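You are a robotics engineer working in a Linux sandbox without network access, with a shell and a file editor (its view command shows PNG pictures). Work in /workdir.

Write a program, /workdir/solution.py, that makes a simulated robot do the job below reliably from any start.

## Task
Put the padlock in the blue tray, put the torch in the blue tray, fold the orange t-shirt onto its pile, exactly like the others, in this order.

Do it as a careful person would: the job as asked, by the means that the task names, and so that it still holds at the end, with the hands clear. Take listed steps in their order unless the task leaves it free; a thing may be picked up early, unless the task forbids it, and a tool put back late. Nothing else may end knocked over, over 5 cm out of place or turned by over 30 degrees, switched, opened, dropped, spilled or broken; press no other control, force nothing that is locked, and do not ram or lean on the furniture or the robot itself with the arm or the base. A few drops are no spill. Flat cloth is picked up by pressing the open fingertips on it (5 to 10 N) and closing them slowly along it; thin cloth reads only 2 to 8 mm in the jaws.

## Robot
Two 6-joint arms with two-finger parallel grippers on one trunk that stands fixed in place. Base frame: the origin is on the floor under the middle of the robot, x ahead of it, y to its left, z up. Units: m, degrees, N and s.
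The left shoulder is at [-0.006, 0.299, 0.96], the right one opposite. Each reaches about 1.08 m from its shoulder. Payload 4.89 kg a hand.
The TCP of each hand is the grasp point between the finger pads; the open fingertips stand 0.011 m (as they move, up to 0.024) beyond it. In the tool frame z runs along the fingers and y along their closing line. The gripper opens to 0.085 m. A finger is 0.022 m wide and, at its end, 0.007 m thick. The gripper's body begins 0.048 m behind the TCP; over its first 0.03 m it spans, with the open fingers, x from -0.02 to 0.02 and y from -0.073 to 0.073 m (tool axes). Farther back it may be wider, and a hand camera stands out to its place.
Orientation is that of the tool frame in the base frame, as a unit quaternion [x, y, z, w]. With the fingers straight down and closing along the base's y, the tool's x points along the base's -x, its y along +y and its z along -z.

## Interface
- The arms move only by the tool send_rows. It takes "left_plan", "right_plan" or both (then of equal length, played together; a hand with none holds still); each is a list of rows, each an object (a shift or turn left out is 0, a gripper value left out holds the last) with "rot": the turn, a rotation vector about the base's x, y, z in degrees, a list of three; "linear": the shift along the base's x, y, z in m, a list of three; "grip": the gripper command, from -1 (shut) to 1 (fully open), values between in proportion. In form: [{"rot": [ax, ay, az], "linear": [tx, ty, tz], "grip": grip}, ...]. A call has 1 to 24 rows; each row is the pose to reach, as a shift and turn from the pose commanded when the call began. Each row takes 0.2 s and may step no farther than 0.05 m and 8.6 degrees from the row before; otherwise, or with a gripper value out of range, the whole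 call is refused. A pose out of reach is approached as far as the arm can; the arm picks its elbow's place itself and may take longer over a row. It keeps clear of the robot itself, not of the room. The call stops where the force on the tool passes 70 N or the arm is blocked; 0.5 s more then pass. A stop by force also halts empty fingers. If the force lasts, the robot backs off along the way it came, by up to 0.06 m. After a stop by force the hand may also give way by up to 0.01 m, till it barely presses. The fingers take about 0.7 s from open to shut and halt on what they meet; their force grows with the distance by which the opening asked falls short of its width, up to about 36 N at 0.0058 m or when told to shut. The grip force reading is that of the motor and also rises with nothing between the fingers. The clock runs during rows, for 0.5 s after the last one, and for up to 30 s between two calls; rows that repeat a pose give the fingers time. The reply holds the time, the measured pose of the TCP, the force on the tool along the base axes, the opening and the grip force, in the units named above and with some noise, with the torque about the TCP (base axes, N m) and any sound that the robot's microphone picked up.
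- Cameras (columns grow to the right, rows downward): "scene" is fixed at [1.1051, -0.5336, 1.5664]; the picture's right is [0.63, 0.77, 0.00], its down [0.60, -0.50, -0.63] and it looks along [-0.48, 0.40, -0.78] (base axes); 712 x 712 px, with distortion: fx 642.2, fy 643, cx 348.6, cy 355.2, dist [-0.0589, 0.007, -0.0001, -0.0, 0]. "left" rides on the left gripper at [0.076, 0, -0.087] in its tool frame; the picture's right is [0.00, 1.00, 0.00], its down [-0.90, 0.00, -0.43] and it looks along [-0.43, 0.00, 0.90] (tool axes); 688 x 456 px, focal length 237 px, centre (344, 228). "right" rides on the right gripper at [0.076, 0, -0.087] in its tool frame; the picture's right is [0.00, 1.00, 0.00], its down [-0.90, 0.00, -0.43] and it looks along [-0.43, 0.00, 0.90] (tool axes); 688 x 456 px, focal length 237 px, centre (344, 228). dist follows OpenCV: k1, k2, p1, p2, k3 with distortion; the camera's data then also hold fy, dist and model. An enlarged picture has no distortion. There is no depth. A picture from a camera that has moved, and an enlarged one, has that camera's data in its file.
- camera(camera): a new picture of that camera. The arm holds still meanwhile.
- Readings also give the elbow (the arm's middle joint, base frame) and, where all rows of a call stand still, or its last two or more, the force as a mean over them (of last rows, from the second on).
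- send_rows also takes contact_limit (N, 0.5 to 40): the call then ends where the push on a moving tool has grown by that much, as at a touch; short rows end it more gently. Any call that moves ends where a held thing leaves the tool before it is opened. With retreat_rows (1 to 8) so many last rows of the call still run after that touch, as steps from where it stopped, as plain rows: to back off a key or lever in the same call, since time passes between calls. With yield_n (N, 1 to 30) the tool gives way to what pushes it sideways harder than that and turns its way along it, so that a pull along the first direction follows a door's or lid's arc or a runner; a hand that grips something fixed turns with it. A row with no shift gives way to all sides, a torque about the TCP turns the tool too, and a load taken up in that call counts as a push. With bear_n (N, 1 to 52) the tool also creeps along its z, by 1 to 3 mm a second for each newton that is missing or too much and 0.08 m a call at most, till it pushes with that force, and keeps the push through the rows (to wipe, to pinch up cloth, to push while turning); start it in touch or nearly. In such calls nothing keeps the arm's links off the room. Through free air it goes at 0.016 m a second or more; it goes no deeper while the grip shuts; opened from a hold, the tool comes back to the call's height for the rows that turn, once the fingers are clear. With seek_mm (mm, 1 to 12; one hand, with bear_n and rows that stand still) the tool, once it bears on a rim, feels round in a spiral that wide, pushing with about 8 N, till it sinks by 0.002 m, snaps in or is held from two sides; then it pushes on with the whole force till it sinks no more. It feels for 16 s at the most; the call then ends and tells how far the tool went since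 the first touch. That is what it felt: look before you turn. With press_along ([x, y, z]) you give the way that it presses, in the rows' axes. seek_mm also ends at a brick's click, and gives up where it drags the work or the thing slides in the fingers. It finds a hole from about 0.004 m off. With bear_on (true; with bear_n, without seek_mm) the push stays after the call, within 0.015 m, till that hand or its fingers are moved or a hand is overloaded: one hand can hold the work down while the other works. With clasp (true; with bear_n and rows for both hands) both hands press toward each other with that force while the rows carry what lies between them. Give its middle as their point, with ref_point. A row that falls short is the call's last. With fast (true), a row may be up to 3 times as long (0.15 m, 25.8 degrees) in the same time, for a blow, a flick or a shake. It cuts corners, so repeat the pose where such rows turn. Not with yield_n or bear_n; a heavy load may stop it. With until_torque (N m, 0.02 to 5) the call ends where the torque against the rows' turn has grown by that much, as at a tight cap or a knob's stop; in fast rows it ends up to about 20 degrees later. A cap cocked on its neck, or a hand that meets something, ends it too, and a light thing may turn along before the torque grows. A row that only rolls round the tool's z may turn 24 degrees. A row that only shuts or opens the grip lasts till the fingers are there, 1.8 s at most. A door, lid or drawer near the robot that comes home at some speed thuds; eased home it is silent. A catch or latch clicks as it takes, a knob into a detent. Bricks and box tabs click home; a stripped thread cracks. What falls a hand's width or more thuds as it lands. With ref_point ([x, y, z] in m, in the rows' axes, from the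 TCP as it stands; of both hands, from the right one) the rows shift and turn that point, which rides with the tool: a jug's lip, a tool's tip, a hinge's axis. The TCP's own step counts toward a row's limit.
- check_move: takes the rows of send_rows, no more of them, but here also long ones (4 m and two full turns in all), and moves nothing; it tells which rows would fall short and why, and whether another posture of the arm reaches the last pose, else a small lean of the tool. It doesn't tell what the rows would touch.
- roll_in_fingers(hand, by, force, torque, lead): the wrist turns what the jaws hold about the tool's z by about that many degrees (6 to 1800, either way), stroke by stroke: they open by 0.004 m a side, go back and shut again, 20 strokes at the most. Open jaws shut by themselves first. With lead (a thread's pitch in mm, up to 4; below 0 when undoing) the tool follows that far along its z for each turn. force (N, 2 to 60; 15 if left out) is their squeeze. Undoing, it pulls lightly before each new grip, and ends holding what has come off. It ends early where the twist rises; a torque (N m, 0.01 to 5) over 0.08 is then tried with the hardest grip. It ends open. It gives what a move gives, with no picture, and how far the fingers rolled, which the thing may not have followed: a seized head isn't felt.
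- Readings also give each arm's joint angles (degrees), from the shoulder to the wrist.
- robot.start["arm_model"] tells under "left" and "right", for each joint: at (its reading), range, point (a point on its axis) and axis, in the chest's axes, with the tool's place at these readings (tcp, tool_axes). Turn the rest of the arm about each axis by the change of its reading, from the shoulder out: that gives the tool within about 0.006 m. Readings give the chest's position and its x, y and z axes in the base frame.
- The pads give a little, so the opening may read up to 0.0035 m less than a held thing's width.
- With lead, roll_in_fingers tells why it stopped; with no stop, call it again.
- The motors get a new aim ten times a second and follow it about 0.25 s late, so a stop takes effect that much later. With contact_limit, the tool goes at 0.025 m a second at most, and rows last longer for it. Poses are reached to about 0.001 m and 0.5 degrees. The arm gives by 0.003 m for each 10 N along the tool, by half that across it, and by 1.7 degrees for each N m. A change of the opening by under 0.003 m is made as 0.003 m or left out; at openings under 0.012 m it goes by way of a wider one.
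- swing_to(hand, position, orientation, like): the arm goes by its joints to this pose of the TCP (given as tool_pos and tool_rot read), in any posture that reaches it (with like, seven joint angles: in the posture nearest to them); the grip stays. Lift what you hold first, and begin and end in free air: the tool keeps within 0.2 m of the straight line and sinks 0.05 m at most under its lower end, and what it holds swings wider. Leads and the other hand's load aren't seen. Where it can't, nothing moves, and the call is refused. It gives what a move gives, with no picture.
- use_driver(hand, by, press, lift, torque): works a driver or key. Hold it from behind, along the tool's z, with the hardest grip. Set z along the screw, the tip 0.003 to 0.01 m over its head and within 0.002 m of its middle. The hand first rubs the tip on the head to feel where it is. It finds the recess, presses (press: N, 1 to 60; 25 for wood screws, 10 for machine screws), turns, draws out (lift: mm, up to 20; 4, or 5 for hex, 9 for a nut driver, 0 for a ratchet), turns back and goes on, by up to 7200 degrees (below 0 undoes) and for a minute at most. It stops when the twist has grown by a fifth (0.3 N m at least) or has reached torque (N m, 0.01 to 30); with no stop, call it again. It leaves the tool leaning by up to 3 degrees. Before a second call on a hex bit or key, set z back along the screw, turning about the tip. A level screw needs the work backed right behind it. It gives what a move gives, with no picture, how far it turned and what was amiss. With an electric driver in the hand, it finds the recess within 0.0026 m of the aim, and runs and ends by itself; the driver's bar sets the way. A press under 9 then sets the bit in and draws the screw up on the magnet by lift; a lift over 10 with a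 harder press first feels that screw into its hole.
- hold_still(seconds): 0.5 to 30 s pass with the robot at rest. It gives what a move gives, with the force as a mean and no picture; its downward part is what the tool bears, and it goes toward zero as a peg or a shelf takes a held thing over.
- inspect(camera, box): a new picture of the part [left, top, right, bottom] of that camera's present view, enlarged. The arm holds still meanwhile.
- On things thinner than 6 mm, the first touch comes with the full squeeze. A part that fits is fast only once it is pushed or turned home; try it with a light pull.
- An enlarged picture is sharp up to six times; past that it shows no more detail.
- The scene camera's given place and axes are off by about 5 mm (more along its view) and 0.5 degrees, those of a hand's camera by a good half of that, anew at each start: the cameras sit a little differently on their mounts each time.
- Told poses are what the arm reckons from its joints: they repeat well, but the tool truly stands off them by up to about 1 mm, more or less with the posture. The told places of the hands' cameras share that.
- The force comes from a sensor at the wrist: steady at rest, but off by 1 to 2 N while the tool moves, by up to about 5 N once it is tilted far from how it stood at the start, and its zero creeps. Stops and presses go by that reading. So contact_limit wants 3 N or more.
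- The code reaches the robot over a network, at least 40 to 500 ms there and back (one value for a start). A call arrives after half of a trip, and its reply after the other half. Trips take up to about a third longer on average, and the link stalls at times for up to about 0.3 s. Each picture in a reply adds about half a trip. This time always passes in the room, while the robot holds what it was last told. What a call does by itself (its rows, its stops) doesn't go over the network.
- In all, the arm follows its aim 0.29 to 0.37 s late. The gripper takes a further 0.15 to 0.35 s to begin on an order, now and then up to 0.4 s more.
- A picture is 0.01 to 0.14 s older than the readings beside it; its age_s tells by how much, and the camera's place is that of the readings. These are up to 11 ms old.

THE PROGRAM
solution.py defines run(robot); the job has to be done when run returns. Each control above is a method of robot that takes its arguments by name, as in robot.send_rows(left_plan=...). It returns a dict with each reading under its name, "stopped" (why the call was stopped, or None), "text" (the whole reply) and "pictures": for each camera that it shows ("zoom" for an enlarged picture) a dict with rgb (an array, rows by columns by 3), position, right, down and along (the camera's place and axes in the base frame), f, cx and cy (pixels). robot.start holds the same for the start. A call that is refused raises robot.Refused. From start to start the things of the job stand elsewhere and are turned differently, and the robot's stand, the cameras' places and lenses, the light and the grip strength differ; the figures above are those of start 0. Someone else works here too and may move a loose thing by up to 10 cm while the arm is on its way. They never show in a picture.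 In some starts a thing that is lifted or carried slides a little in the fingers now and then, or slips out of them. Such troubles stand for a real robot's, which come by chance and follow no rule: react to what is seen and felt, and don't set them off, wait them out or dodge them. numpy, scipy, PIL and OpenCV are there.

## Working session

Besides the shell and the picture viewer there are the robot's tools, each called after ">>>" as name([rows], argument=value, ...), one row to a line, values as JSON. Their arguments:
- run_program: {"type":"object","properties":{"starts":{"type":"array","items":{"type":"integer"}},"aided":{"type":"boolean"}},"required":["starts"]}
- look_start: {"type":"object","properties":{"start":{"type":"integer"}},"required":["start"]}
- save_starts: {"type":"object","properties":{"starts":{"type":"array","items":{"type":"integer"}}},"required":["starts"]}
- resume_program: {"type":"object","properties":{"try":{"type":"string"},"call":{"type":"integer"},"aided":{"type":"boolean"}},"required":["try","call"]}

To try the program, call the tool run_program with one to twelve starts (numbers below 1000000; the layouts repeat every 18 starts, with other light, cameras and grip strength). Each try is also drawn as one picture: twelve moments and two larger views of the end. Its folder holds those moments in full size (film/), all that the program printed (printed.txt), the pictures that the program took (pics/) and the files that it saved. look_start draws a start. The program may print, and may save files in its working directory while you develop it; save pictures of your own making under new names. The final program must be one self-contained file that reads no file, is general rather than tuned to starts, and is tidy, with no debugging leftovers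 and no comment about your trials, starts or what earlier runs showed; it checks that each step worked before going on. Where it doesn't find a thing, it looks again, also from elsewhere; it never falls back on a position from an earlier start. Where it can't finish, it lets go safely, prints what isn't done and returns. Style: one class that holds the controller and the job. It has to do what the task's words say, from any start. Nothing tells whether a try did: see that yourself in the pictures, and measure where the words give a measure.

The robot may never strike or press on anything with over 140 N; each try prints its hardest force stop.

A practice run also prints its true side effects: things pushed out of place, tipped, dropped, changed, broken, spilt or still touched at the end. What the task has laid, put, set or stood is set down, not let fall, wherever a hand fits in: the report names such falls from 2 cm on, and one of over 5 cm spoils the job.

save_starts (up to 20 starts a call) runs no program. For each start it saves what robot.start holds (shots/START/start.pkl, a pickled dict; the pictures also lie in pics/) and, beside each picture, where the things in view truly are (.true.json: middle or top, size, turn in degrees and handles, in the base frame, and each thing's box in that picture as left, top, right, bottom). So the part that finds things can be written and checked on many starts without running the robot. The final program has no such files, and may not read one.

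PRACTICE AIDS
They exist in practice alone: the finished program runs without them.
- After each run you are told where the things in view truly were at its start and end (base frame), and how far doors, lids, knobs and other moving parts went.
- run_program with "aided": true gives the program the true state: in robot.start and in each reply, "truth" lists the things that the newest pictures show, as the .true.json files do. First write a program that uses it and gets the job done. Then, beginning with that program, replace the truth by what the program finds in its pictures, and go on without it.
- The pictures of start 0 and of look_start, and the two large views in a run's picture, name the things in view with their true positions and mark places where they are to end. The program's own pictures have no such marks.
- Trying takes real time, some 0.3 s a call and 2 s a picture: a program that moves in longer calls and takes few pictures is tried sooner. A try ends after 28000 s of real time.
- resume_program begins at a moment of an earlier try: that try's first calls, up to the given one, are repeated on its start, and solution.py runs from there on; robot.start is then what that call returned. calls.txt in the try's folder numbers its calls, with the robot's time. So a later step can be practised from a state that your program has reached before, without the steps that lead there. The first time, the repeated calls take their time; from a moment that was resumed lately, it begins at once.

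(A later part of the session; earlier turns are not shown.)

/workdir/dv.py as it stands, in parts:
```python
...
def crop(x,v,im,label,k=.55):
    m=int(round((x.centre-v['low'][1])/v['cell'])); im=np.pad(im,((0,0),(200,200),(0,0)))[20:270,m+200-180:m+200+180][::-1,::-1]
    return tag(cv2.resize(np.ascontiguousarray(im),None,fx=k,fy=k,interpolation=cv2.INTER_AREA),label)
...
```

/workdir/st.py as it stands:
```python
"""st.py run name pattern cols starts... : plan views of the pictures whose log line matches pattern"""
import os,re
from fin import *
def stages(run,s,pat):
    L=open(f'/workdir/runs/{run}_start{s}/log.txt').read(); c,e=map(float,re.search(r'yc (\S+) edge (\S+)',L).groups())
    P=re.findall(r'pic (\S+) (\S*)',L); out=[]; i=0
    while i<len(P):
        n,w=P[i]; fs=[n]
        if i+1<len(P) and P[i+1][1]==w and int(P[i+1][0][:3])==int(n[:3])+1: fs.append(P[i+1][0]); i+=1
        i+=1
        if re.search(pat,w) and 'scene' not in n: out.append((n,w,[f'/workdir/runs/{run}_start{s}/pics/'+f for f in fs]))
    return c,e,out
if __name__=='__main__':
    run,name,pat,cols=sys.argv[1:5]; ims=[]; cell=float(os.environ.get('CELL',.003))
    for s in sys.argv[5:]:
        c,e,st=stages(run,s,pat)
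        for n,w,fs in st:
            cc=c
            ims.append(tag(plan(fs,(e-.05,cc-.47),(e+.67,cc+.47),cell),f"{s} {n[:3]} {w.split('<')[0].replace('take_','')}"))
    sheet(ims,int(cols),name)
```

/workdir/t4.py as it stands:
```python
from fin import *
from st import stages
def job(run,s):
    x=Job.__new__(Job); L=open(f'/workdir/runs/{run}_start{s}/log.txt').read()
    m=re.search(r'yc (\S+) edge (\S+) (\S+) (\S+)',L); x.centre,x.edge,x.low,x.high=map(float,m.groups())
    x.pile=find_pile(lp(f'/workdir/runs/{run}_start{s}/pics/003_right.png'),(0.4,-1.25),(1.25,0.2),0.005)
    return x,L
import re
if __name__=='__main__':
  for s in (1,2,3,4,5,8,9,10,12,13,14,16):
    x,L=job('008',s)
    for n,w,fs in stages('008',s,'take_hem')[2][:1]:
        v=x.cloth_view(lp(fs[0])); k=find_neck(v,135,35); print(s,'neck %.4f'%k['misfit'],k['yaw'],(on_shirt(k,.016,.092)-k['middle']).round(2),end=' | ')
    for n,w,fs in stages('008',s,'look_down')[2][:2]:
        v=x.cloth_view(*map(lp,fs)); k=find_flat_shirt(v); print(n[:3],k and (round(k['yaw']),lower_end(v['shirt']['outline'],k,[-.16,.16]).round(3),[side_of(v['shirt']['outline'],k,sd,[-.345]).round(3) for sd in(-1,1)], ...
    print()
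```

View /workdir/view/a.png

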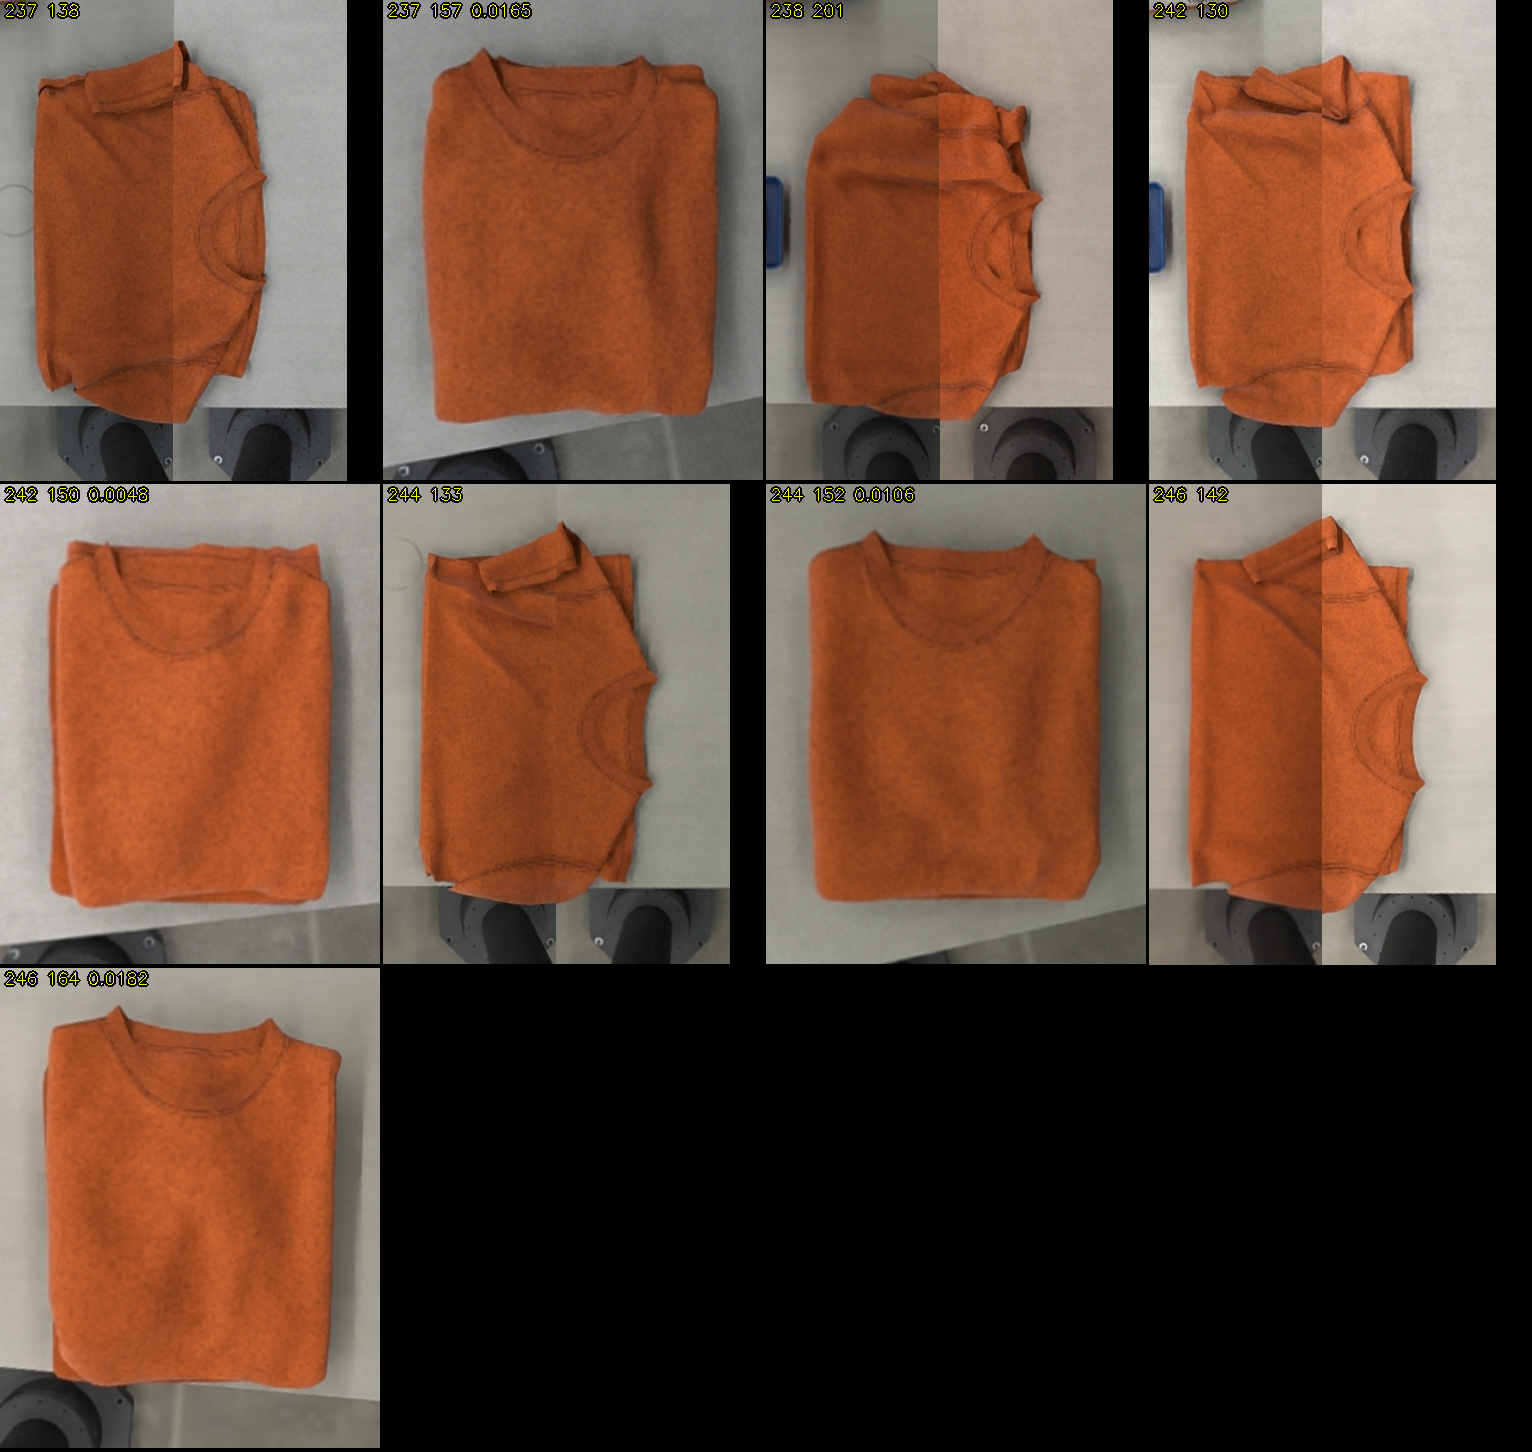

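```bash
cd /workdir; grep -B3 -A3 "held thing left" runs/015_start244/log.txt | cut -c1-260 | head -50; echo ======; grep -B5 -A2 "held thing left" runs/015_start236/log.txt | cut -c1-300; echo =====;  grep -B7 -A3 "torch did not" runs/015_start2{34,46,50}/log.txt | cut -c1-260
```

```text
[  121] t=72.5 slide_pile<move_pile<make_room<make_room n=6 | r [0.786, -0.46, 0.786] F[1.6, -0.9, 10.5] w85.5
[  128] t=74.9 slide_pile<move_pile<make_room<make_room n=8 | r [0.785, -0.588, 0.786] F[0.7, 7.9, 11.3] w86.3
[  130] t=76.0 slide_pile<move_pile<make_room<make_room n=2 | r [0.785, -0.591, 0.88] F[0.4, 0.2, -1.1] w85.1
     !! ['stopped in row 2 (right hand): the held thing left the tool; the commanded pose is now the measured one']
[  133] t=78.0 look_at_pile<move_pile<make_room<make_room n=6 | r [0.797, -0.529, 1.104] F[0.1, -0.3, -0.1] w85.1
   pic 065_right.png look_at_pile<move_pile<make_room<make_room
[  139] t=80.6 slide_pile<move_pile<make_room<make_room n=7 | r [0.824, -0.571, 0.787] F[-0.3, 0.0, 3.3] w85.1
[  144] t=82.7 slide_pile<move_pile<make_room<make_room n=6 | r [0.824, -0.572, 0.786] F[-2.8, 0.2, 10.8] w85.5
[  150] t=85.1 slide_pile<move_pile<make_room<make_room n=8 | r [0.825, -0.589, 0.786] F[-0.8, 6.2, 9.3] w86.3
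[  154] t=86.2 slide_pile<move_pile<make_room<make_room n=2 | r [0.825, -0.592, 0.879] F[0.4, 0.0, -1.3] w85.1
     !! ['stopped in row 2 (right hand): the held thing left the tool; the commanded pose is now the measured one']
[  157] t=88.3 look_at_pile<move_pile<make_room<make_room n=6 | r [0.797, -0.529, 1.104] F[-0.3, -0.2, -0.1] w85.1
   pic 072_right.png look_at_pile<move_pile<make_room<make_room
yc 0.03450584538106144 edge 0.44750000000000006 -0.40549415461893856 0.49950001525878907
--
[ 2317] t=231.7 slide_pile<move_pile<fold_onto_pile<fold_shirt n=6 | r [0.786, -0.579, 0.786] F[-2.9, 1.0, 11.0] w85.5
[ 2333] t=235.7 slide_pile<move_pile<fold_onto_pile<fold_shirt n=16 | r [0.678, -0.363, 0.786] F[2.7, -6.4, 9.3] w86.3
[ 2337] t=236.8 slide_pile<move_pile<fold_onto_pile<fold_shirt n=2 | r [0.676, -0.361, 0.88] F[1.0, -1.1, -0.7] w85.1
     !! ['stopped in row 2 (right hand): the held thing left the tool; the commanded pose is now the measured one']
[ 2341] t=238.9 look_at_pile<move_pile<fold_onto_pile<fold_shirt n=6 | r [0.69, -0.298, 1.104] F[0.4, -0.9, 0.0] w85.1
   pic 143_right.png look_at_pile<move_pile<fold_onto_pile<fold_shirt
[ 2453] t=244.9 pinch<take_fold_line<fold_onto_pile<fold_shirt n=19 | l [0.556, 0.252, 0.768] F[-0.9, 0.1, 12.2] w3.4 | r [0.552, -0.01, 0.768] F[0.9, 0.6, 8.8] w6.5
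======
   pic 124_left.png look_down<spread<fold_onto_pile<fold_shirt
   pic 125_right.png look_down<spread<fold_onto_pile<fold_shirt
[ 2312] t=235.7 fold_in_half<fold_onto_pile<fold_shirt n=6 | l [0.959, -0.042, 0.882] F[-0.5, 2.2, -1.2] w85.2 | r [0.582, -0.079, 0.881] F[0.4, -0.6, -0.3] w84.8
[ 2382] t=239.6 pinch<fold_in_half<fold_onto_pile<fold_shirt n=10 | l [0.959, -0.082, 0.768] F[-1.0, 1.5, 1.6] w3.6 | r [0.583, -0.041, 0.767] F[0.3, -0.6, 6.5] w8.0
[ 2440] t=241.8 haul<guide<fold_in_half<fold_onto_pile n=12 | l [0.944, -0.082, 0.947] F[-0.8, 1.3, -2.5] w3.6 | r [0.572, -0.065, 0.953] F[0.3, -1.3, -0.7] w0.0
     !! ['stopped in row 5 (right hand): the held thing left the tool; the commanded pose is now the measured one']
SETBACK the shirt slipped out of the jaws
[ 2505] t=245.8 let_go<put_down<fold_shirt n=11 | r [0.5, -0.55, 1.2] F[0.7, -0.5, -0.6] w84.8
=====
runs/015_start234/log.txt-   pic 027_left.png look_closely<put_in_tray
runs/015_start234/log.txt-[   54] t=28.0 pick_up<put_in_tray n=2 | l [0.839, -0.179, 0.838] F[0.0, -0.3, 0.6] w85.2
runs/015_start234/log.txt-   pic 029_left.png pick_up<put_in_tray
runs/015_start234/log.txt-[   57] t=29.5 pick_up<put_in_tray n=3 | l [0.839, -0.178, 0.804] F[0.1, -0.1, -0.2] w64.4
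runs/015_start234/log.txt-[   59] t=31.3 pick_up<put_in_tray n=1 | l [0.839, -0.178, 0.788] F[-0.2, 1.0, 1.7] w64.4
runs/015_start234/log.txt-     !! ["stopped in row 1 (left hand): the force on the tool changed by as much as was asked; the commanded pose now lies on the row's line, as far along as the tool got"]
runs/015_start234/log.txt-[   61] t=32.6 pick_up<put_in_tray n=3 | l [0.839, -0.178, 0.868] F[0.0, 0.0, -1.2] w64.4
runs/015_start234/log.txt:SETBACK the torch did not come between the jaws
runs/015_start234/log.txt-[   63] t=34.6 search<put_in_tray n=6 | l [0.843, 0.302, 1.097] F[0.0, 0.5, -0.4] w85.2 | r [0.5, -0.55, 1.2] F[-0.7, 0.6, 0.9] w85.2
runs/015_start234/log.txt-   pic 035_left.png search<put_in_tray
runs/015_start234/log.txt-[   65] t=35.7 search<put_in_tray n=1 | l [0.843, 0.304, 1.096] F[-0.3, 0.6, 0.0] w85.2 | r [0.5, -0.549, 1.2] F[0.0, 0.4, 0.1] w85.2
--
runs/015_start246/log.txt-   pic 028_left.png look_closely<put_in_tray
runs/015_start246/log.txt-[   46] t=30.5 pick_up<put_in_tray n=2 | l [0.56, 0.307, 0.835] F[0.1, 0.1, -0.4] w85.2
runs/015_start246/log.txt-   pic 030_left.png pick_up<put_in_tray
runs/015_start246/log.txt-[   48] t=32.1 pick_up<put_in_tray n=3 | l [0.56, 0.307, 0.802] F[0.4, -0.6, -0.1] w64.4
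runs/015_start246/log.txt-[   51] t=34.2 pick_up<put_in_tray n=1 | l [0.559, 0.307, 0.766] F[-0.1, -0.7, -0.2] w64.4
runs/015_start246/log.txt-[   54] t=36.0 pick_up<put_in_tray n=1 | l [0.559, 0.307, 0.766] F[-0.1, -0.6, -0.2] w0.0
runs/015_start246/log.txt-[   56] t=38.3 pick_up<put_in_tray n=4 | l [0.56, 0.307, 0.866] F[0.1, 0.2, -0.6] w64.0
runs/015_start246/log.txt:SETBACK the torch did not come between the jaws
runs/015_start246/log.txt-[   58] t=40.5 search<put_in_tray n=3 | l [0.713, 0.3, 1.094] F[0.2, -0.1, 0.0] w85.2 | r [0.5, -0.552, 1.199] F[-0.1, 0.8, 0.2] w85.2
runs/015_start246/log.txt-   pic 038_left.png search<put_in_tray
runs/015_start246/log.txt-[   61] t=41.6 search<put_in_tray n=1 | l [0.714, 0.3, 1.093] F[0.2, -0.4, -0.1] w85.2 | r [0.5, -0.55, 1.2] F[-0.2, 0.4, 0.0] w85.2
--
runs/015_start250/log.txt-   pic 028_left.png look_closely<put_in_tray
runs/015_start250/log.txt-[   50] t=33.7 pick_up<put_in_tray n=2 | l [0.679, 0.6, 0.836] F[-0.3, -0.2, 0.1] w85.1
runs/015_start250/log.txt-   pic 030_left.png pick_up<put_in_tray
runs/015_start250/log.txt-[   53] t=35.4 pick_up<put_in_tray n=3 | l [0.679, 0.601, 0.801] F[-0.3, -0.2, 0.3] w64.3
runs/015_start250/log.txt-[   55] t=37.6 pick_up<put_in_tray n=1 | l [0.678, 0.601, 0.766] F[-0.4, -0.2, -0.3] w64.3
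runs/015_start250/log.txt-[   57] t=39.2 pick_up<put_in_tray n=1 | l [0.678, 0.601, 0.766] F[-0.3, -0.2, -0.1] w0.0
runs/015_start250/log.txt-[   59] t=41.6 pick_up<put_in_tray n=4 | l [0.679, 0.601, 0.866] F[-0.2, -0.2, -0.7] w64.0
runs/015_start250/log.txt:SETBACK the torch did not come between the jaws
runs/015_start250/log.txt-[   62] t=43.6 search<put_in_tray n=5 | l [0.855, 0.302, 1.102] F[-0.2, 0.3, -0.5] w85.1 | r [0.5, -0.55, 1.2] F[-0.1, 0.0, 1.1] w85.1
runs/015_start250/log.txt-   pic 038_left.png search<put_in_tray
runs/015_start250/log.txt-[   64] t=44.9 search<put_in_tray n=1 | l [0.856, 0.304, 1.102] F[-0.2, -0.1, -0.1] w85.1 | r [0.5, -0.55, 1.2] F[0.0, 0.2, 0.8] w85.1
```

```bash
cd /workdir; grep -B2 -A3 "held thing left" runs/015_start24[26]/log.txt | cut -c22-300 | head -60; grep -B3 -A3 "held thing left" runs/015_start2{35,40}/log.txt | cut -c22-300; grep "fold_in_half" runs/015_start238/log.txt | cut -c1-300
```

```text
.txt-[  144] t=89.0 slide_pile<move_pile<make_room<make_room n=8 | r [0.687, -0.765, 0.785] F[0.4, 8.5, 10.8] w86.4
.txt-[  147] t=90.5 slide_pile<move_pile<make_room<make_room n=2 | r [0.687, -0.768, 0.878] F[0.0, 0.4, -1.7] w85.2
.txt:     !! ['stopped in row 2 (right hand): the held thing left the tool; the commanded pose is now the measured one']
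.txt-[  151] t=92.9 look_at_pile<move_pile<make_room<make_room n=7 | r [0.694, -0.706, 1.104] F[-0.3, 0.1, -0.3] w85.2
.txt-   pic 067_right.png look_at_pile<move_pile<make_room<make_room
.txt-yc -0.1014167367084875 edge 0.45250000000000007 -0.5939167367084875 0.3085832632915125

.txt-[ 3114] t=295.9 slide_pile<move_pile<put_back n=10 | r [0.673, -0.388, 0.767] F[-3.0, 13.6, 21.3] w87.6
.txt-[ 3145] t=297.6 slide_pile<move_pile<put_back n=3 | r [0.674, -0.368, 0.837] F[-0.6, 0.3, -0.7] w85.2
.txt:     !! ['stopped in row 3 (right hand): the held thing left the tool; the commanded pose is now the measured one']
.txt-[ 3149] t=299.6 look_at_pile<move_pile<put_back n=4 | r [0.688, -0.486, 1.103] F[-0.8, 0.2, -0.1] w85.2
.txt-   pic 160_right.png look_at_pile<move_pile<put_back
.txt-[ 3156] t=303.9 slide_pile<move_pile<put_back n=12 | r [0.662, -0.352, 0.757] F[-1.6, -0.2, 0.9] w85.2
.txt-[ 3245] t=306.9 slide_pile<move_pile<put_back n=10 | r [0.662, -0.51, 0.767] F[-2.6, 13.2, 20.8] w88.1
.txt-[ 3252] t=308.6 slide_pile<move_pile<put_back n=3 | r [0.664, -0.49, 0.838] F[-0.2, 0.2, -0.4] w85.2
.txt:     !! ['stopped in row 3 (right hand): the held thing left the tool; the commanded pose is now the measured one']
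.txt-[ 3255] t=311.9 look_at_pile<move_pile<put_back n=11 | r [0.693, -0.61, 1.103] F[-0.7, 0.5, -0.3] w85.2
.txt-   pic 165_right.png look_at_pile<move_pile<put_back
.txt-[ 3260] t=314.8 put_back n=5 | r [0.501, -0.55, 1.199] F[0.3, 0.1, -1.0] w85.2

.txt-[ 3073] t=286.6 slide_pile<move_pile<put_back n=10 | r [0.689, -0.367, 0.766] F[-4.1, 12.1, 17.4] w88.0
.txt-[ 3084] t=288.0 slide_pile<move_pile<put_back n=3 | r [0.68, -0.348, 0.837] F[-0.2, 0.2, -0.3] w85.2
.txt:     !! ['stopped in row 3 (right hand): the held thing left the tool; the commanded pose is now the measured one']
.txt-[ 3087] t=290.7 look_at_pile<move_pile<put_back n=10 | r [0.722, -0.455, 1.104] F[-0.1, 0.5, 0.4] w85.2
.txt-   pic 179_right.png look_at_pile<move_pile<put_back
.txt-[ 3092] t=293.2 put_back n=6 | r [0.5, -0.55, 1.199] F[-0.1, 0.3, 0.3] w85.2
.txt-[  429] t=96.6 let_go<take_lowest<lay_by_ends<lay_afresh n=9 | r [0.568, 0.01, 0.901] F[-0.5, 0.4, 0.3] w45.2
.txt-[  465] t=99.4 pinch<take_lowest<lay_by_ends<lay_afresh n=10 | r [0.569, 0.01, 0.768] F[-1.9, -1.5, 9.6] w2.3
.txt-[  520] t=101.9 haul<take_lowest<lay_by_ends<lay_afresh n=24 | l [0.551, 0.63, 1.15] F[0.4, 1.8, -1.4] w85.0 | r [0.594, 0.126, 1.29] F[-0.7, 1.2, -1.1] w0.4
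.txt:     !! ['stopped in row 8 (right hand): the held thing left the tool; the commanded pose is now the measured one']
.txt-SETBACK the shirt slipped out of the jaws
.txt-[  531] t=105.4 let_go<put_down<spread<fold_onto_pile n=11 | l [0.5, 0.549, 1.2] F[-0.9, 0.9, 0.4] w85.0 | r [0.5, -0.55, 1.2] F[0.2, 0.6, 0.0] w85.0
.txt-[  534] t=108.0 let_go<look_down<spread<fold_onto_pile n=9 | l [0.75, 0.254, 1.124] F[0.7, -0.3, 0.7] w85.0 | r [0.75, -0.252, 1.124] F[-0.8, 0.6, 0.4] w85.0

.txt-[ 3293] t=263.8 haul<take_lowest<lay_by_ends<lay_afresh n=5 | l [0.979, 0.156, 1.219] F[-1.9, -0.9, -0.8] w4.1 | r [0.683, -0.092, 1.004] F[0.2, 0.3, 0.1] w85.3
.txt-   pic 155_right.png take_lowest<lay_by_ends<lay_afresh<spread
.txt-[ 3334] t=267.2 pinch<take_lowest<lay_by_ends<lay_afresh n=11 | r [0.686, -0.09, 0.765] F[0.2, -0.3, 3.0] w4.1
.txt:     !! ['stopped in row 11 (right hand): the held thing left the tool; the commanded pose is now the measured one']
.txt-[ 3462] t=272.7 haul<take_lowest<lay_by_ends<lay_afresh n=24 | l [0.611, 0.308, 1.087] F[0.6, -0.2, -0.2] w85.3 | r [0.753, -0.342, 1.22] F[-0.1, 0.7, -0.7] w3.5
.txt-[ 3485] t=274.4 haul<take_lowest<lay_by_ends<lay_afresh n=5 | l [0.693, 0.021, 1.003] F[-0.6, 0.4, 0.1] w85.3 | r [0.766, -0.392, 1.22] F[0.0, 0.1, -1.4] w3.5
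.txt-   pic 159_left.png take_lowest<lay_by_ends<lay_afresh<spread
[ 4747] t=367.4 fold_in_half<fold_onto_pile<fold_shirt n=6 | l [0.928, -0.093, 0.884] F[-1.4, 2.0, -0.9] w85.1 | r [0.597, -0.148, 0.88] F[0.4, 0.3, -0.2] w85.1
[ 4823] t=370.3 pinch<fold_in_half<fold_onto_pile<fold_shirt n=10 | l [0.931, -0.132, 0.768] F[-1.3, 1.4, 2.4] w3.5 | r [0.598, -0.108, 0.767] F[0.8, 0.1, 6.6] w4.8
[ 4937] t=373.4 haul<guide<fold_in_half<fold_onto_pile n=12 | l [0.903, -0.129, 1.146] F[-2.4, 1.9, -2.6] w3.5 | r [0.568, -0.149, 1.157] F[0.7, -1.6, 0.6] w4.4
[ 5052] t=377.1 haul<guide<fold_in_half<fold_onto_pile n=14 | l [0.922, 0.249, 0.78] F[0.0, -0.6, 0.0] w3.5 | r [0.573, 0.238, 0.775] F[1.3, -1.9, 0.5] w4.4
```

```bash
cd /workdir; FROM=1 TO=13 python3 t5.py a 'look_down<spread' 015 235 236 247 250
```

```text
(no output)
```

View /workdir/view/a.png

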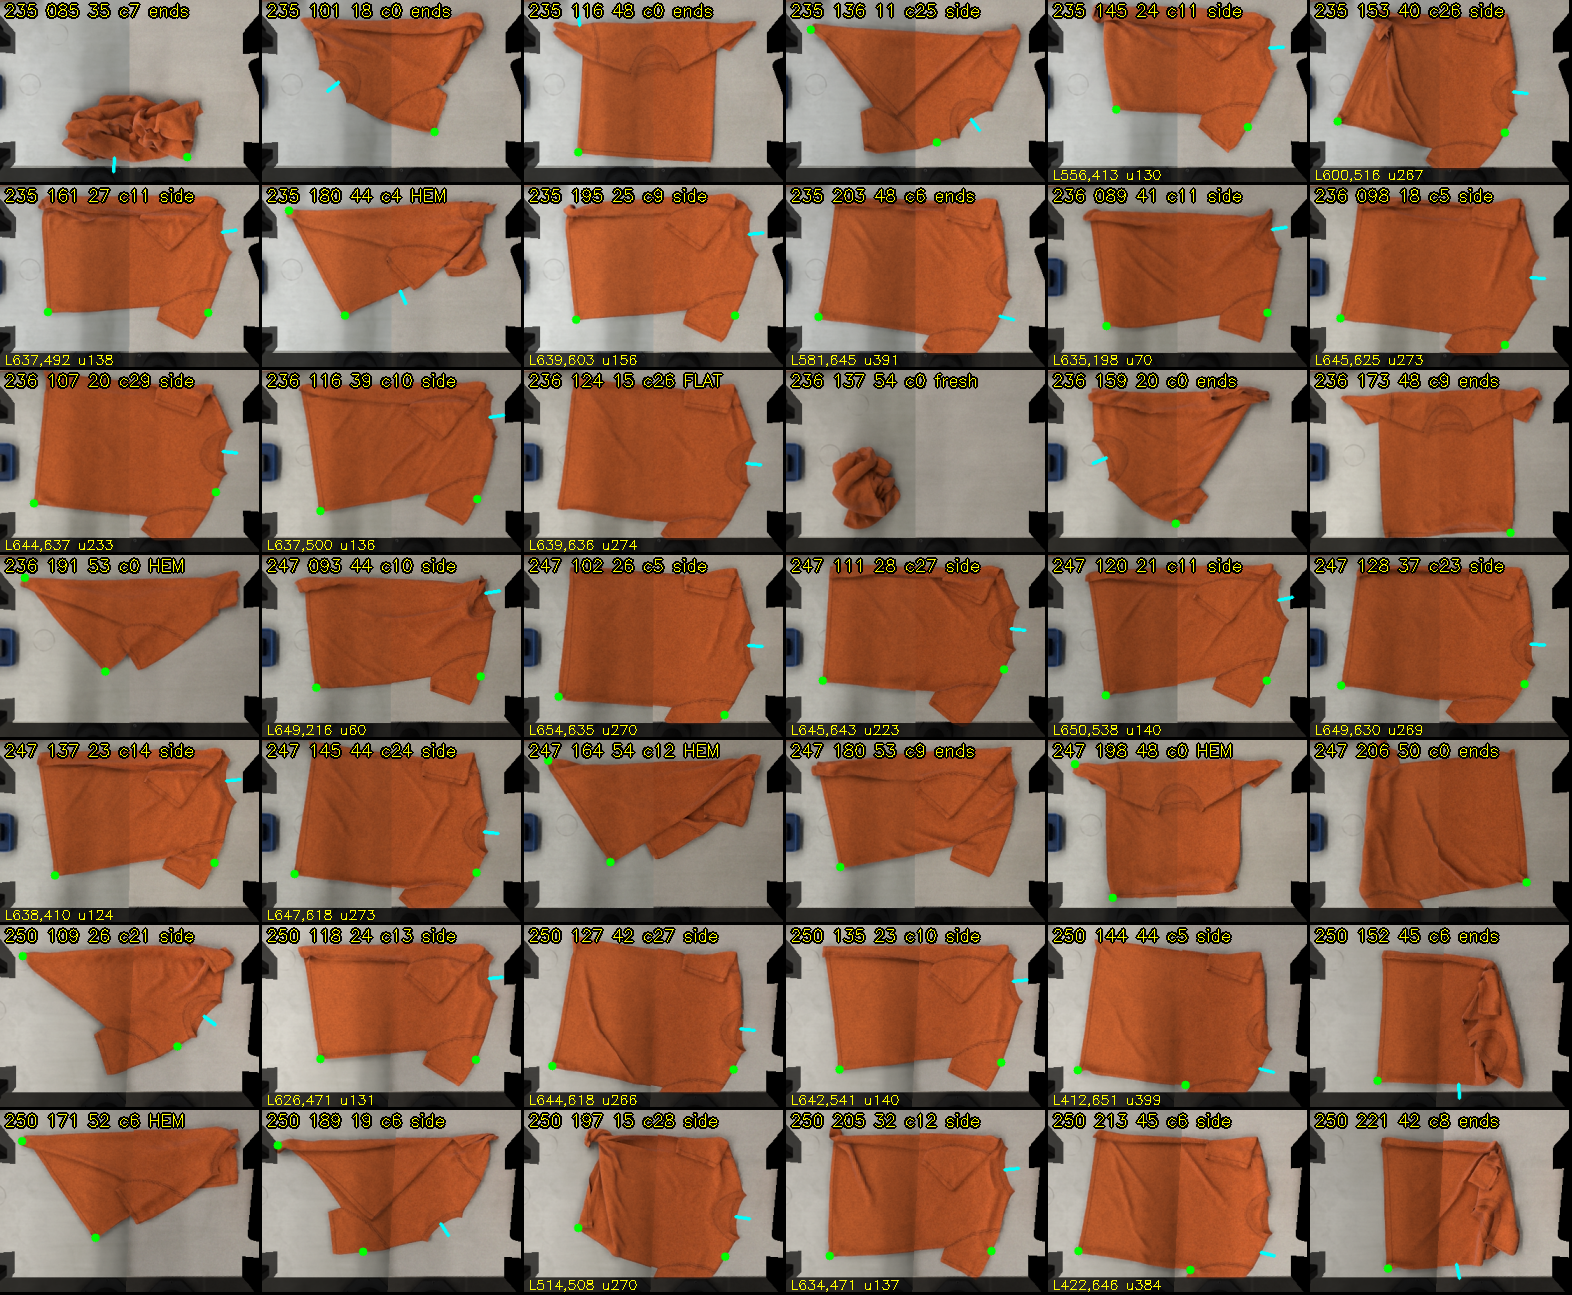

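```bash
cd /workdir; ls runs/015_start238/film | tail -4; tail -12 runs/015_start238/log.txt | cut -c1-250; cat ds.py dv.py t4.py fin.py; python3 -c "
from PIL import Image
import glob
f=sorted(glob.glob('runs/015_start238/film/*'))
print(f[-3:],[Image.open(a).size for a in f[-3:]]); print(Image.open('runs/015_start238/film.png').size)"
```

```text
08_238s.png
09_300s.png
10_352s.png
11_417s.png
[ 5115] t=384.1 look_at_pile<fold_onto_pile<fold_shirt n=12 | r [0.848, -0.735, 1.101] F[-0.1, 1.0, 0.6] w84.7
   pic 204_right.png look_at_pile<fold_onto_pile<fold_shirt
[ 5120] t=386.6 slide_pile<move_pile<fold_onto_pile<fold_shirt n=8 | r [0.862, -0.813, 0.788] F[0.3, 1.0, 3.8] w85.1
[ 5127] t=388.5 slide_pile<move_pile<fold_onto_pile<fold_shirt n=6 | r [0.862, -0.813, 0.787] F[-2.4, -0.0, 10.7] w85.6
[ 5143] t=394.1 slide_pile<move_pile<fold_onto_pile<fold_shirt n=24 | r [0.7, -0.286, 0.786] F[1.0, -6.2, 9.0] w86.0
[ 5147] t=395.4 slide_pile<move_pile<fold_onto_pile<fold_shirt n=2 | r [0.699, -0.283, 0.881] F[0.5, 1.0, -0.2] w84.7
[ 5150] t=397.5 look_at_pile<move_pile<fold_onto_pile<fold_shirt n=7 | r [0.728, -0.217, 1.104] F[0.5, 0.6, 0.0] w84.7
   pic 211_right.png look_at_pile<move_pile<fold_onto_pile<fold_shirt
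[ 5284] t=403.0 pinch<take_fold_line<fold_onto_pile<fold_shirt n=19 | l [0.648, 0.245, 0.769] F[-0.4, 0.5, 8.4] w3.3 | r [0.646, -0.022, 0.77] F[-2.5, 0.5, 12.7] w5.5
[ 5475] t=408.4 haul<guide<lay_on_pile<fold_onto_pile n=22 | l [0.57, -0.329, 1.295] F[-0.6, 0.8, -1.5] w2.4 | r [0.842, -0.352, 1.3] F[-0.1, -1.0, 0.3] w4.0
[ 5583] t=414.9 haul<guide<lay_on_pile<fold_onto_pile n=24 | l [0.575, -0.323, 0.88] F[-0.5, 1.0, -0.8] w2.0 | r [0.854, -0.336, 0.883] F[-0.2, 0.4, 0.5] w4.0
[ 5633] t=417.4 haul<guide<lay_on_pile<fold_onto_pile n=4 | l [0.574, -0.399, 0.816] F[0.0, 2.2, 1.1] w2.0 | r [0.854, -0.413, 0.819] F[-0.3, 1.1, 1.2] w4.0
"""builds ds.pkl: every look_down in spread with what came before"""
from t4 import *
import pickle
out=[]
for run in sys.argv[1:]:
  for d in sorted(glob.glob(f'runs/{run}_start*')):
    s=d.split('start')[1]; L=open(d+'/log.txt').read()
    if 'yc ' not in L: continue
    x,_=job(run,s); x.pile=dict(x.pile,middle=x.pile['middle']-(0,corners(x.pile)[:,1].max()-x.low))
    last=''; lines=L.split('\n'); hem=False
    for i,l in enumerate(lines):
        if l.startswith('['):
            for key in ('lay_by_ends','lay_by_side','put_down','take_shoulder'):
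                if key in l:
                    if key=='take_shoulder': hem=True
                    last=key
        if l.startswith('   pic') and 'look_down<spread' in l and '_left' in l:
            fs=[d+'/pics/'+l.split()[1],d+'/pics/'+lines[i+1].split()[1]]
            if last and 'right' in fs[1]:
                out.append(dict(run=run,s=s,n=l.split()[1][:3],fs=fs,kind=('hemside' if hem and last=='lay_by_side' else last),x={k:getattr(x,k) for k in('centre','edge','low','high','pile')}))
            hem=False
pickle.dump(out,open('ds.pkl','wb'))
import collections; print(collections.Counter((o['run'],o['kind']) for o in out))
from t4 import *
import pickle,os
D=pickle.load(open('ds.pkl','rb'))
def load(o):
    x=Job.__new__(Job); x.__dict__.update(o['x']); ps=list(map(lp,o['fs'])); return x,dict(x.cloth_view(*ps),pictures=dict(left=ps[0],right=ps[1]))
def crop(x,v,im,label,k=.55):
    m=int(round((x.centre-v['low'][1])/v['cell'])); im=np.pad(im,((0,0),(200,200),(0,0)))[20:270,m+200-180:m+200+180][::-1,::-1]
    return tag(cv2.resize(np.ascontiguousarray(im),None,fx=k,fy=k,interpolation=cv2.INTER_AREA),label)
def px(v,p): return tuple(np.rint((p-v['low'])/v['cell'])[::-1].astype(int).tolist())
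if __name__=='__main__':
    ims=[]
    for i,o in enumerate([o for o in D if o['kind']==sys.argv[1]]):
        x,v=load(o); k=find_neck(v,0,180); im=v['rgb'].copy(); im[~v['seen']]//=3
        cv2.line(im,px(v,k['middle']),px(v,placed(k,.05)),(0,255,255),3)
        ims.append(crop(x,v,im,f"{i} {o['s']}-{o['n']} {k['misfit']*1e4:.0f}"))
    sheet(ims,8,'g')
from fin import *
from st import stages
def job(run,s):
    x=Job.__new__(Job); L=open(f'/workdir/runs/{run}_start{s}/log.txt').read()
    m=re.search(r'yc (\S+) edge (\S+) (\S+) (\S+)',L); x.centre,x.edge,x.low,x.high=map(float,m.groups())
    x.pile=find_pile(lp(f'/workdir/runs/{run}_start{s}/pics/003_right.png'),(0.4,-1.25),(1.25,0.2),0.005)
    return x,L
import re
if __name__=='__main__':
  for s in (1,2,3,4,5,8,9,10,12,13,14,16):
    x,L=job('008',s)
    for n,w,fs in stages('008',s,'take_hem')[2][:1]:
        v=x.cloth_view(lp(fs[0])); k=find_neck(v,135,35); print(s,'neck %.4f'%k['misfit'],k['yaw'],(on_shirt(k,.016,.092)-k['middle']).round(2),end=' | ')
    for n,w,fs in stages('008',s,'look_down')[2][:2]:
        v=x.cloth_view(*map(lp,fs)); k=find_flat_shirt(v); print(n[:3],k and (round(k['yaw']),lower_end(v['shirt']['outline'],k,[-.16,.16]).round(3),[side_of(v['shirt']['outline'],k,sd,[-.345]).round(3) for sd in(-1,1)],round(find_collar(lp(fs[1]),k,.025,.745)['contrast'],4)),end=' ')
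    print()
"""plan-view montage of the last pictures: fin.py run name starts..."""
import sys,glob; from t1 import *
from PIL import Image
def plan(files,low=(.3,-.75),high=(1.25,.75),cell=.003):
    acc=None
    for f in files:
        p=lp(f); v=plan_view(p,low,high,cell)
        d=np.hypot(v['x']-p['position'][0],v['y']-p['position'][1]); d[~v['seen']]=9
        if acc is None: acc,best=v['rgb'].copy(),d
        else: m=d<best; acc[m]=v['rgb'][m]; best=np.minimum(best,d)
    acc[best>8]=0
    return acc[::-1,::-1].copy()
def sheet(ims,cols,name):
    H=max(i.shape[0] for i in ims); W=max(i.shape[1] for i in ims)
    ims=[np.pad(i,((0,H-i.shape[0]+3),(0,W-i.shape[1]+3),(0,0))) for i in ims]; ims+=[0*ims[0]]*(-len(ims)%cols)
    Image.fromarray(np.vstack([np.hstack(ims[i:i+cols]) for i in range(0,len(ims),cols)])).save(f'/workdir/view/{name}.png')
def tag(im,t): cv2.putText(im,t,(4,16),0,.55,(0,0,0),3); cv2.putText(im,t,(4,16),0,.55,(255,255,0),1); return im
if __name__=='__main__':
    ims=[]
    for s in sys.argv[3:]:
        fs=[f for f in sorted(glob.glob(f'runs/{sys.argv[1]}_start{s}/pics/*.png')) if 'scene' not in f][-2:]
        c=np.mean([lp(f)['position'][1] for f in fs])
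        ims.append(tag(plan(fs,(.35,c-.55),(1.15,c+.55),.0022),s))
    sheet(ims,3,sys.argv[2])
['runs/015_start238/film/09_300s.png', 'runs/015_start238/film/10_352s.png', 'runs/015_start238/film/11_417s.png'] [(640, 400), (640, 400), (640, 400)]
(1280, 1000)
```

View /workdir/runs/015_start238/film.png

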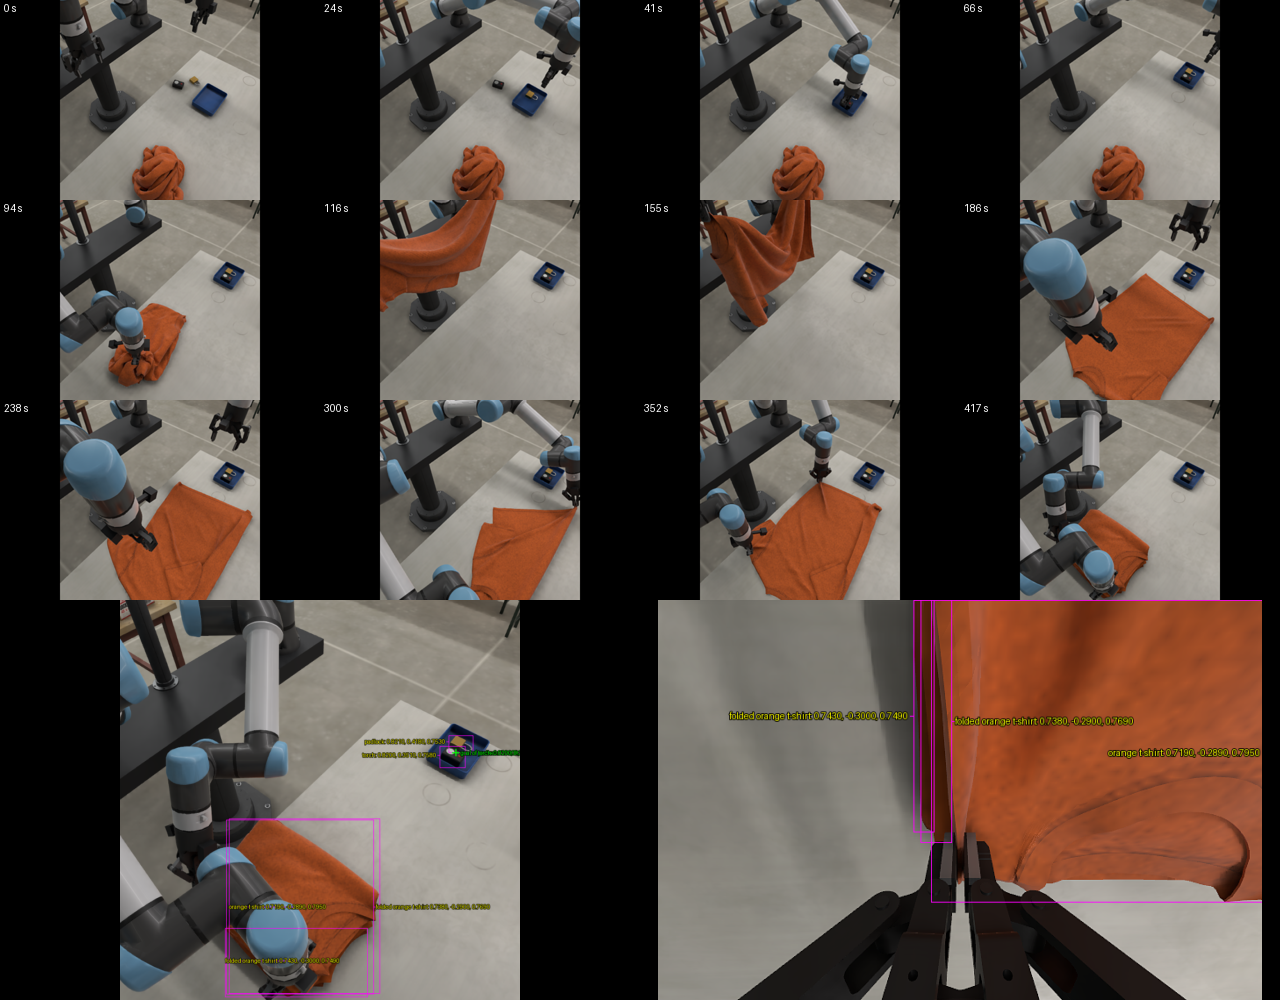

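```bash
cd /workdir; cat ba.py; python3 ba.py a 015_237 015_242 015_244 015_246; grep -h "PILE\|LAID\|ERROR" runs/015_start2{37,42,44,46}/log.txt
```

```text
"""ba.py name run_start...: pile just before the lay, after it, and at the end (pile frame as laid)"""
from fin import *
import re
ims=[]
for rs in sys.argv[2:]:
    run,s=rs.split('_'); L=open(f'runs/{run}_start{s}/log.txt').read(); d=f'runs/{run}_start{s}/pics/'
    for g in re.finditer(r'LAID (\[.*?\]) (\S+)',L):
        m,yaw=np.array(eval(g.group(1))),float(g.group(2)); k=g.start()
        before=re.findall(r'pic (\S+_right.png) look_at_pile',L[:k])[-1]; after=re.findall(r'pic (\S+_right.png) look_at_pile',L[k:])
        for n,z in ((before,.77),(after[0],.778),(after[-1],.778)):
            p=lp(d+n); mm,yy=m,yaw
            if n==after[-1] and len(after)>1:
                c=p['position'][:2]; f=find_pile(p,c-.4,c+.4,.005,range(-40,40,2),.038); mm,yy=f['middle'],f['yaw']
            v=plan_view(p,mm-.3,mm+.3,.00125,z); im=np.ascontiguousarray(v['rgb'][:480,:480][::-1,::-1])
            im=cv2.warpAffine(im,cv2.getRotationMatrix2D((239.5,239.5),-yy,1),(480,480))
            cv2.rectangle(im,(240-113,240-146),(240+113,240+141),(0,255,0),1)
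            ims.append(tag(im[60:420,80:400].copy(),f'{s} {n[:3]}'))
sheet(ims,6 if len(ims)>9 else 3,sys.argv[1])
PILE [0.77, -0.6713193646147793] -11.0
LAID [0.6625000000000001, -0.37749999999999984] -10.5
ERROR 0.0165 [0.6575000000000001, -0.3774999999999998] -10.5
PILE [0.6875, -0.7514422831318852] -6.0
LAID [0.6625000000000001, -0.3549999999999997] -7.5
ERROR 0.0048 [0.6700000000000002, -0.3599999999999997] -6.5
PILE [0.7875000000000001, -0.5788193646147792] -12.0
LAID [0.6825000000000002, -0.3749999999999997] -11.5
ERROR 0.0106 [0.6850000000000003, -0.3799999999999997] -12.5
PILE [0.7424999999999999, -0.5518470276139068] 21.0
LAID [0.6400000000000001, -0.31749999999999967] 5.0
ERROR 0.0182 [0.6450000000000001, -0.32499999999999973] 5.0
```

View /workdir/view/a.png

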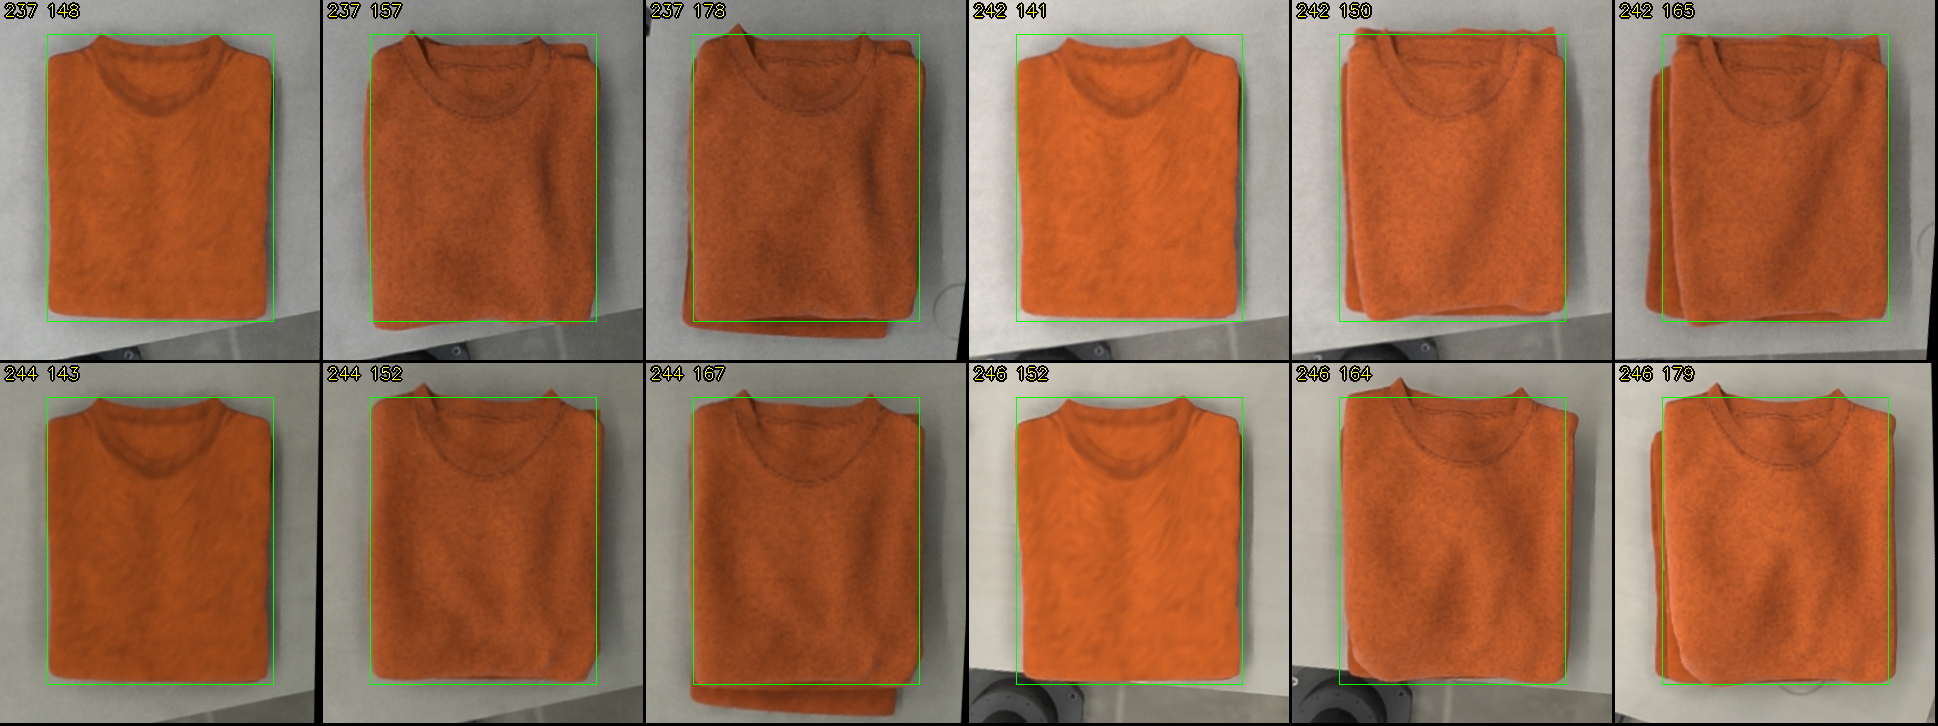

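```bash
cd /workdir; grep -A40 "^ERROR" runs/015_start244/log.txt | cut -c1-220 | head -24; python3 -c "
from PIL import Image
import glob,re
a=[Image.open(glob.glob(f'runs/015_start{s}/pics/{n}_right.png')[0]) for s,n in ((244,152),(244,167),(237,157),(237,178))]
W=Image.new('RGB',(1376,912+400))
for i,m in enumerate(a): W.paste(m,(i%2*688,i//2*456))
for i,s in enumerate((244,237)): W.paste(Image.open(f'runs/015_start{s}/film.png').crop((100,600,540,1000)),(i*688,912))
W.save('view/a.png')"
```

```text
ERROR 0.0106 [0.6850000000000003, -0.3799999999999997] -12.5
   pic 153_scene.png fold_error<fold_shirt
[ 2944] t=268.0 let_go<put_down<put_back n=9 | l [0.5, 0.549, 1.2] F[0.1, 0.4, -0.1] w85.1 | r [0.499, -0.551, 1.2] F[0.9, 0.0, -0.4] w85.1
[ 2947] t=270.0 look_at_pile<put_back n=5 | r [0.699, -0.318, 1.103] F[0.4, 0.2, -0.1] w85.1
   pic 156_right.png look_at_pile<put_back
[ 2951] t=272.5 slide_pile<move_pile<put_back n=7 | r [0.478, -0.254, 0.758] F[-0.7, 0.9, -0.7] w85.1
[ 3014] t=275.3 slide_pile<move_pile<put_back n=10 | r [0.613, -0.34, 0.767] F[-10.3, 9.5, 23.5] w88.2
[ 3054] t=276.9 slide_pile<move_pile<put_back n=3 | r [0.591, -0.338, 0.847] F[0.4, -0.4, -0.4] w85.1
[ 3058] t=278.9 look_at_pile<move_pile<put_back n=6 | r [0.798, -0.396, 1.103] F[-0.6, -0.8, -0.5] w85.1
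   pic 161_right.png look_at_pile<move_pile<put_back
[ 3062] t=281.3 slide_pile<move_pile<put_back n=6 | r [0.787, -0.233, 0.758] F[-0.9, -0.9, -0.3] w85.1
[ 3129] t=284.1 slide_pile<move_pile<put_back n=10 | r [0.775, -0.299, 0.761] F[-0.4, 5.3, 6.5] w85.5
[ 3134] t=285.6 slide_pile<move_pile<put_back n=3 | r [0.778, -0.276, 0.847] F[0.3, -0.9, -0.7] w85.1
[ 3137] t=288.1 look_at_pile<move_pile<put_back n=4 | r [0.797, -0.397, 1.104] F[-0.2, -0.2, -0.4] w85.1
   pic 167_right.png look_at_pile<move_pile<put_back
[ 3142] t=290.3 put_back n=5 | r [0.5, -0.55, 1.2] F[0.8, 0.3, -0.4] w85.1
[ 3144] t=292.1 look_closely<move_tray<put_back n=4 | l [0.712, 0.584, 0.942] F[0.5, 1.1, 0.6] w85.1
   pic 170_left.png look_closely<move_tray<put_back
[ 3149] t=294.6 slide_tray<move_tray<put_back n=4 | l [0.648, 0.667, 0.847] F[0.2, 1.0, 0.3] w30.0
[ 3151] t=295.6 slide_tray<move_tray<put_back n=1 | l [0.649, 0.667, 0.811] F[0.2, 0.4, 0.9] w30.0
[ 3153] t=297.4 slide_tray<move_tray<put_back n=1 | l [0.649, 0.668, 0.786] F[0.0, 0.0, 0.9] w30.0
[ 3159] t=299.1 slide_tray<move_tray<put_back n=1 | l [0.649, 0.668, 0.786] F[-0.0, 0.5, 0.8] w2.7
[ 3172] t=302.1 slide_tray<move_tray<put_back n=11 | l [0.65, 0.374, 0.786] F[-1.1, 0.5, 0.6] w2.7
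[ 3177] t=304.3 slide_tray<move_tray<put_back n=4 | l [0.65, 0.374, 0.846] F[0.2, 0.6, 0.4] w30.0
```

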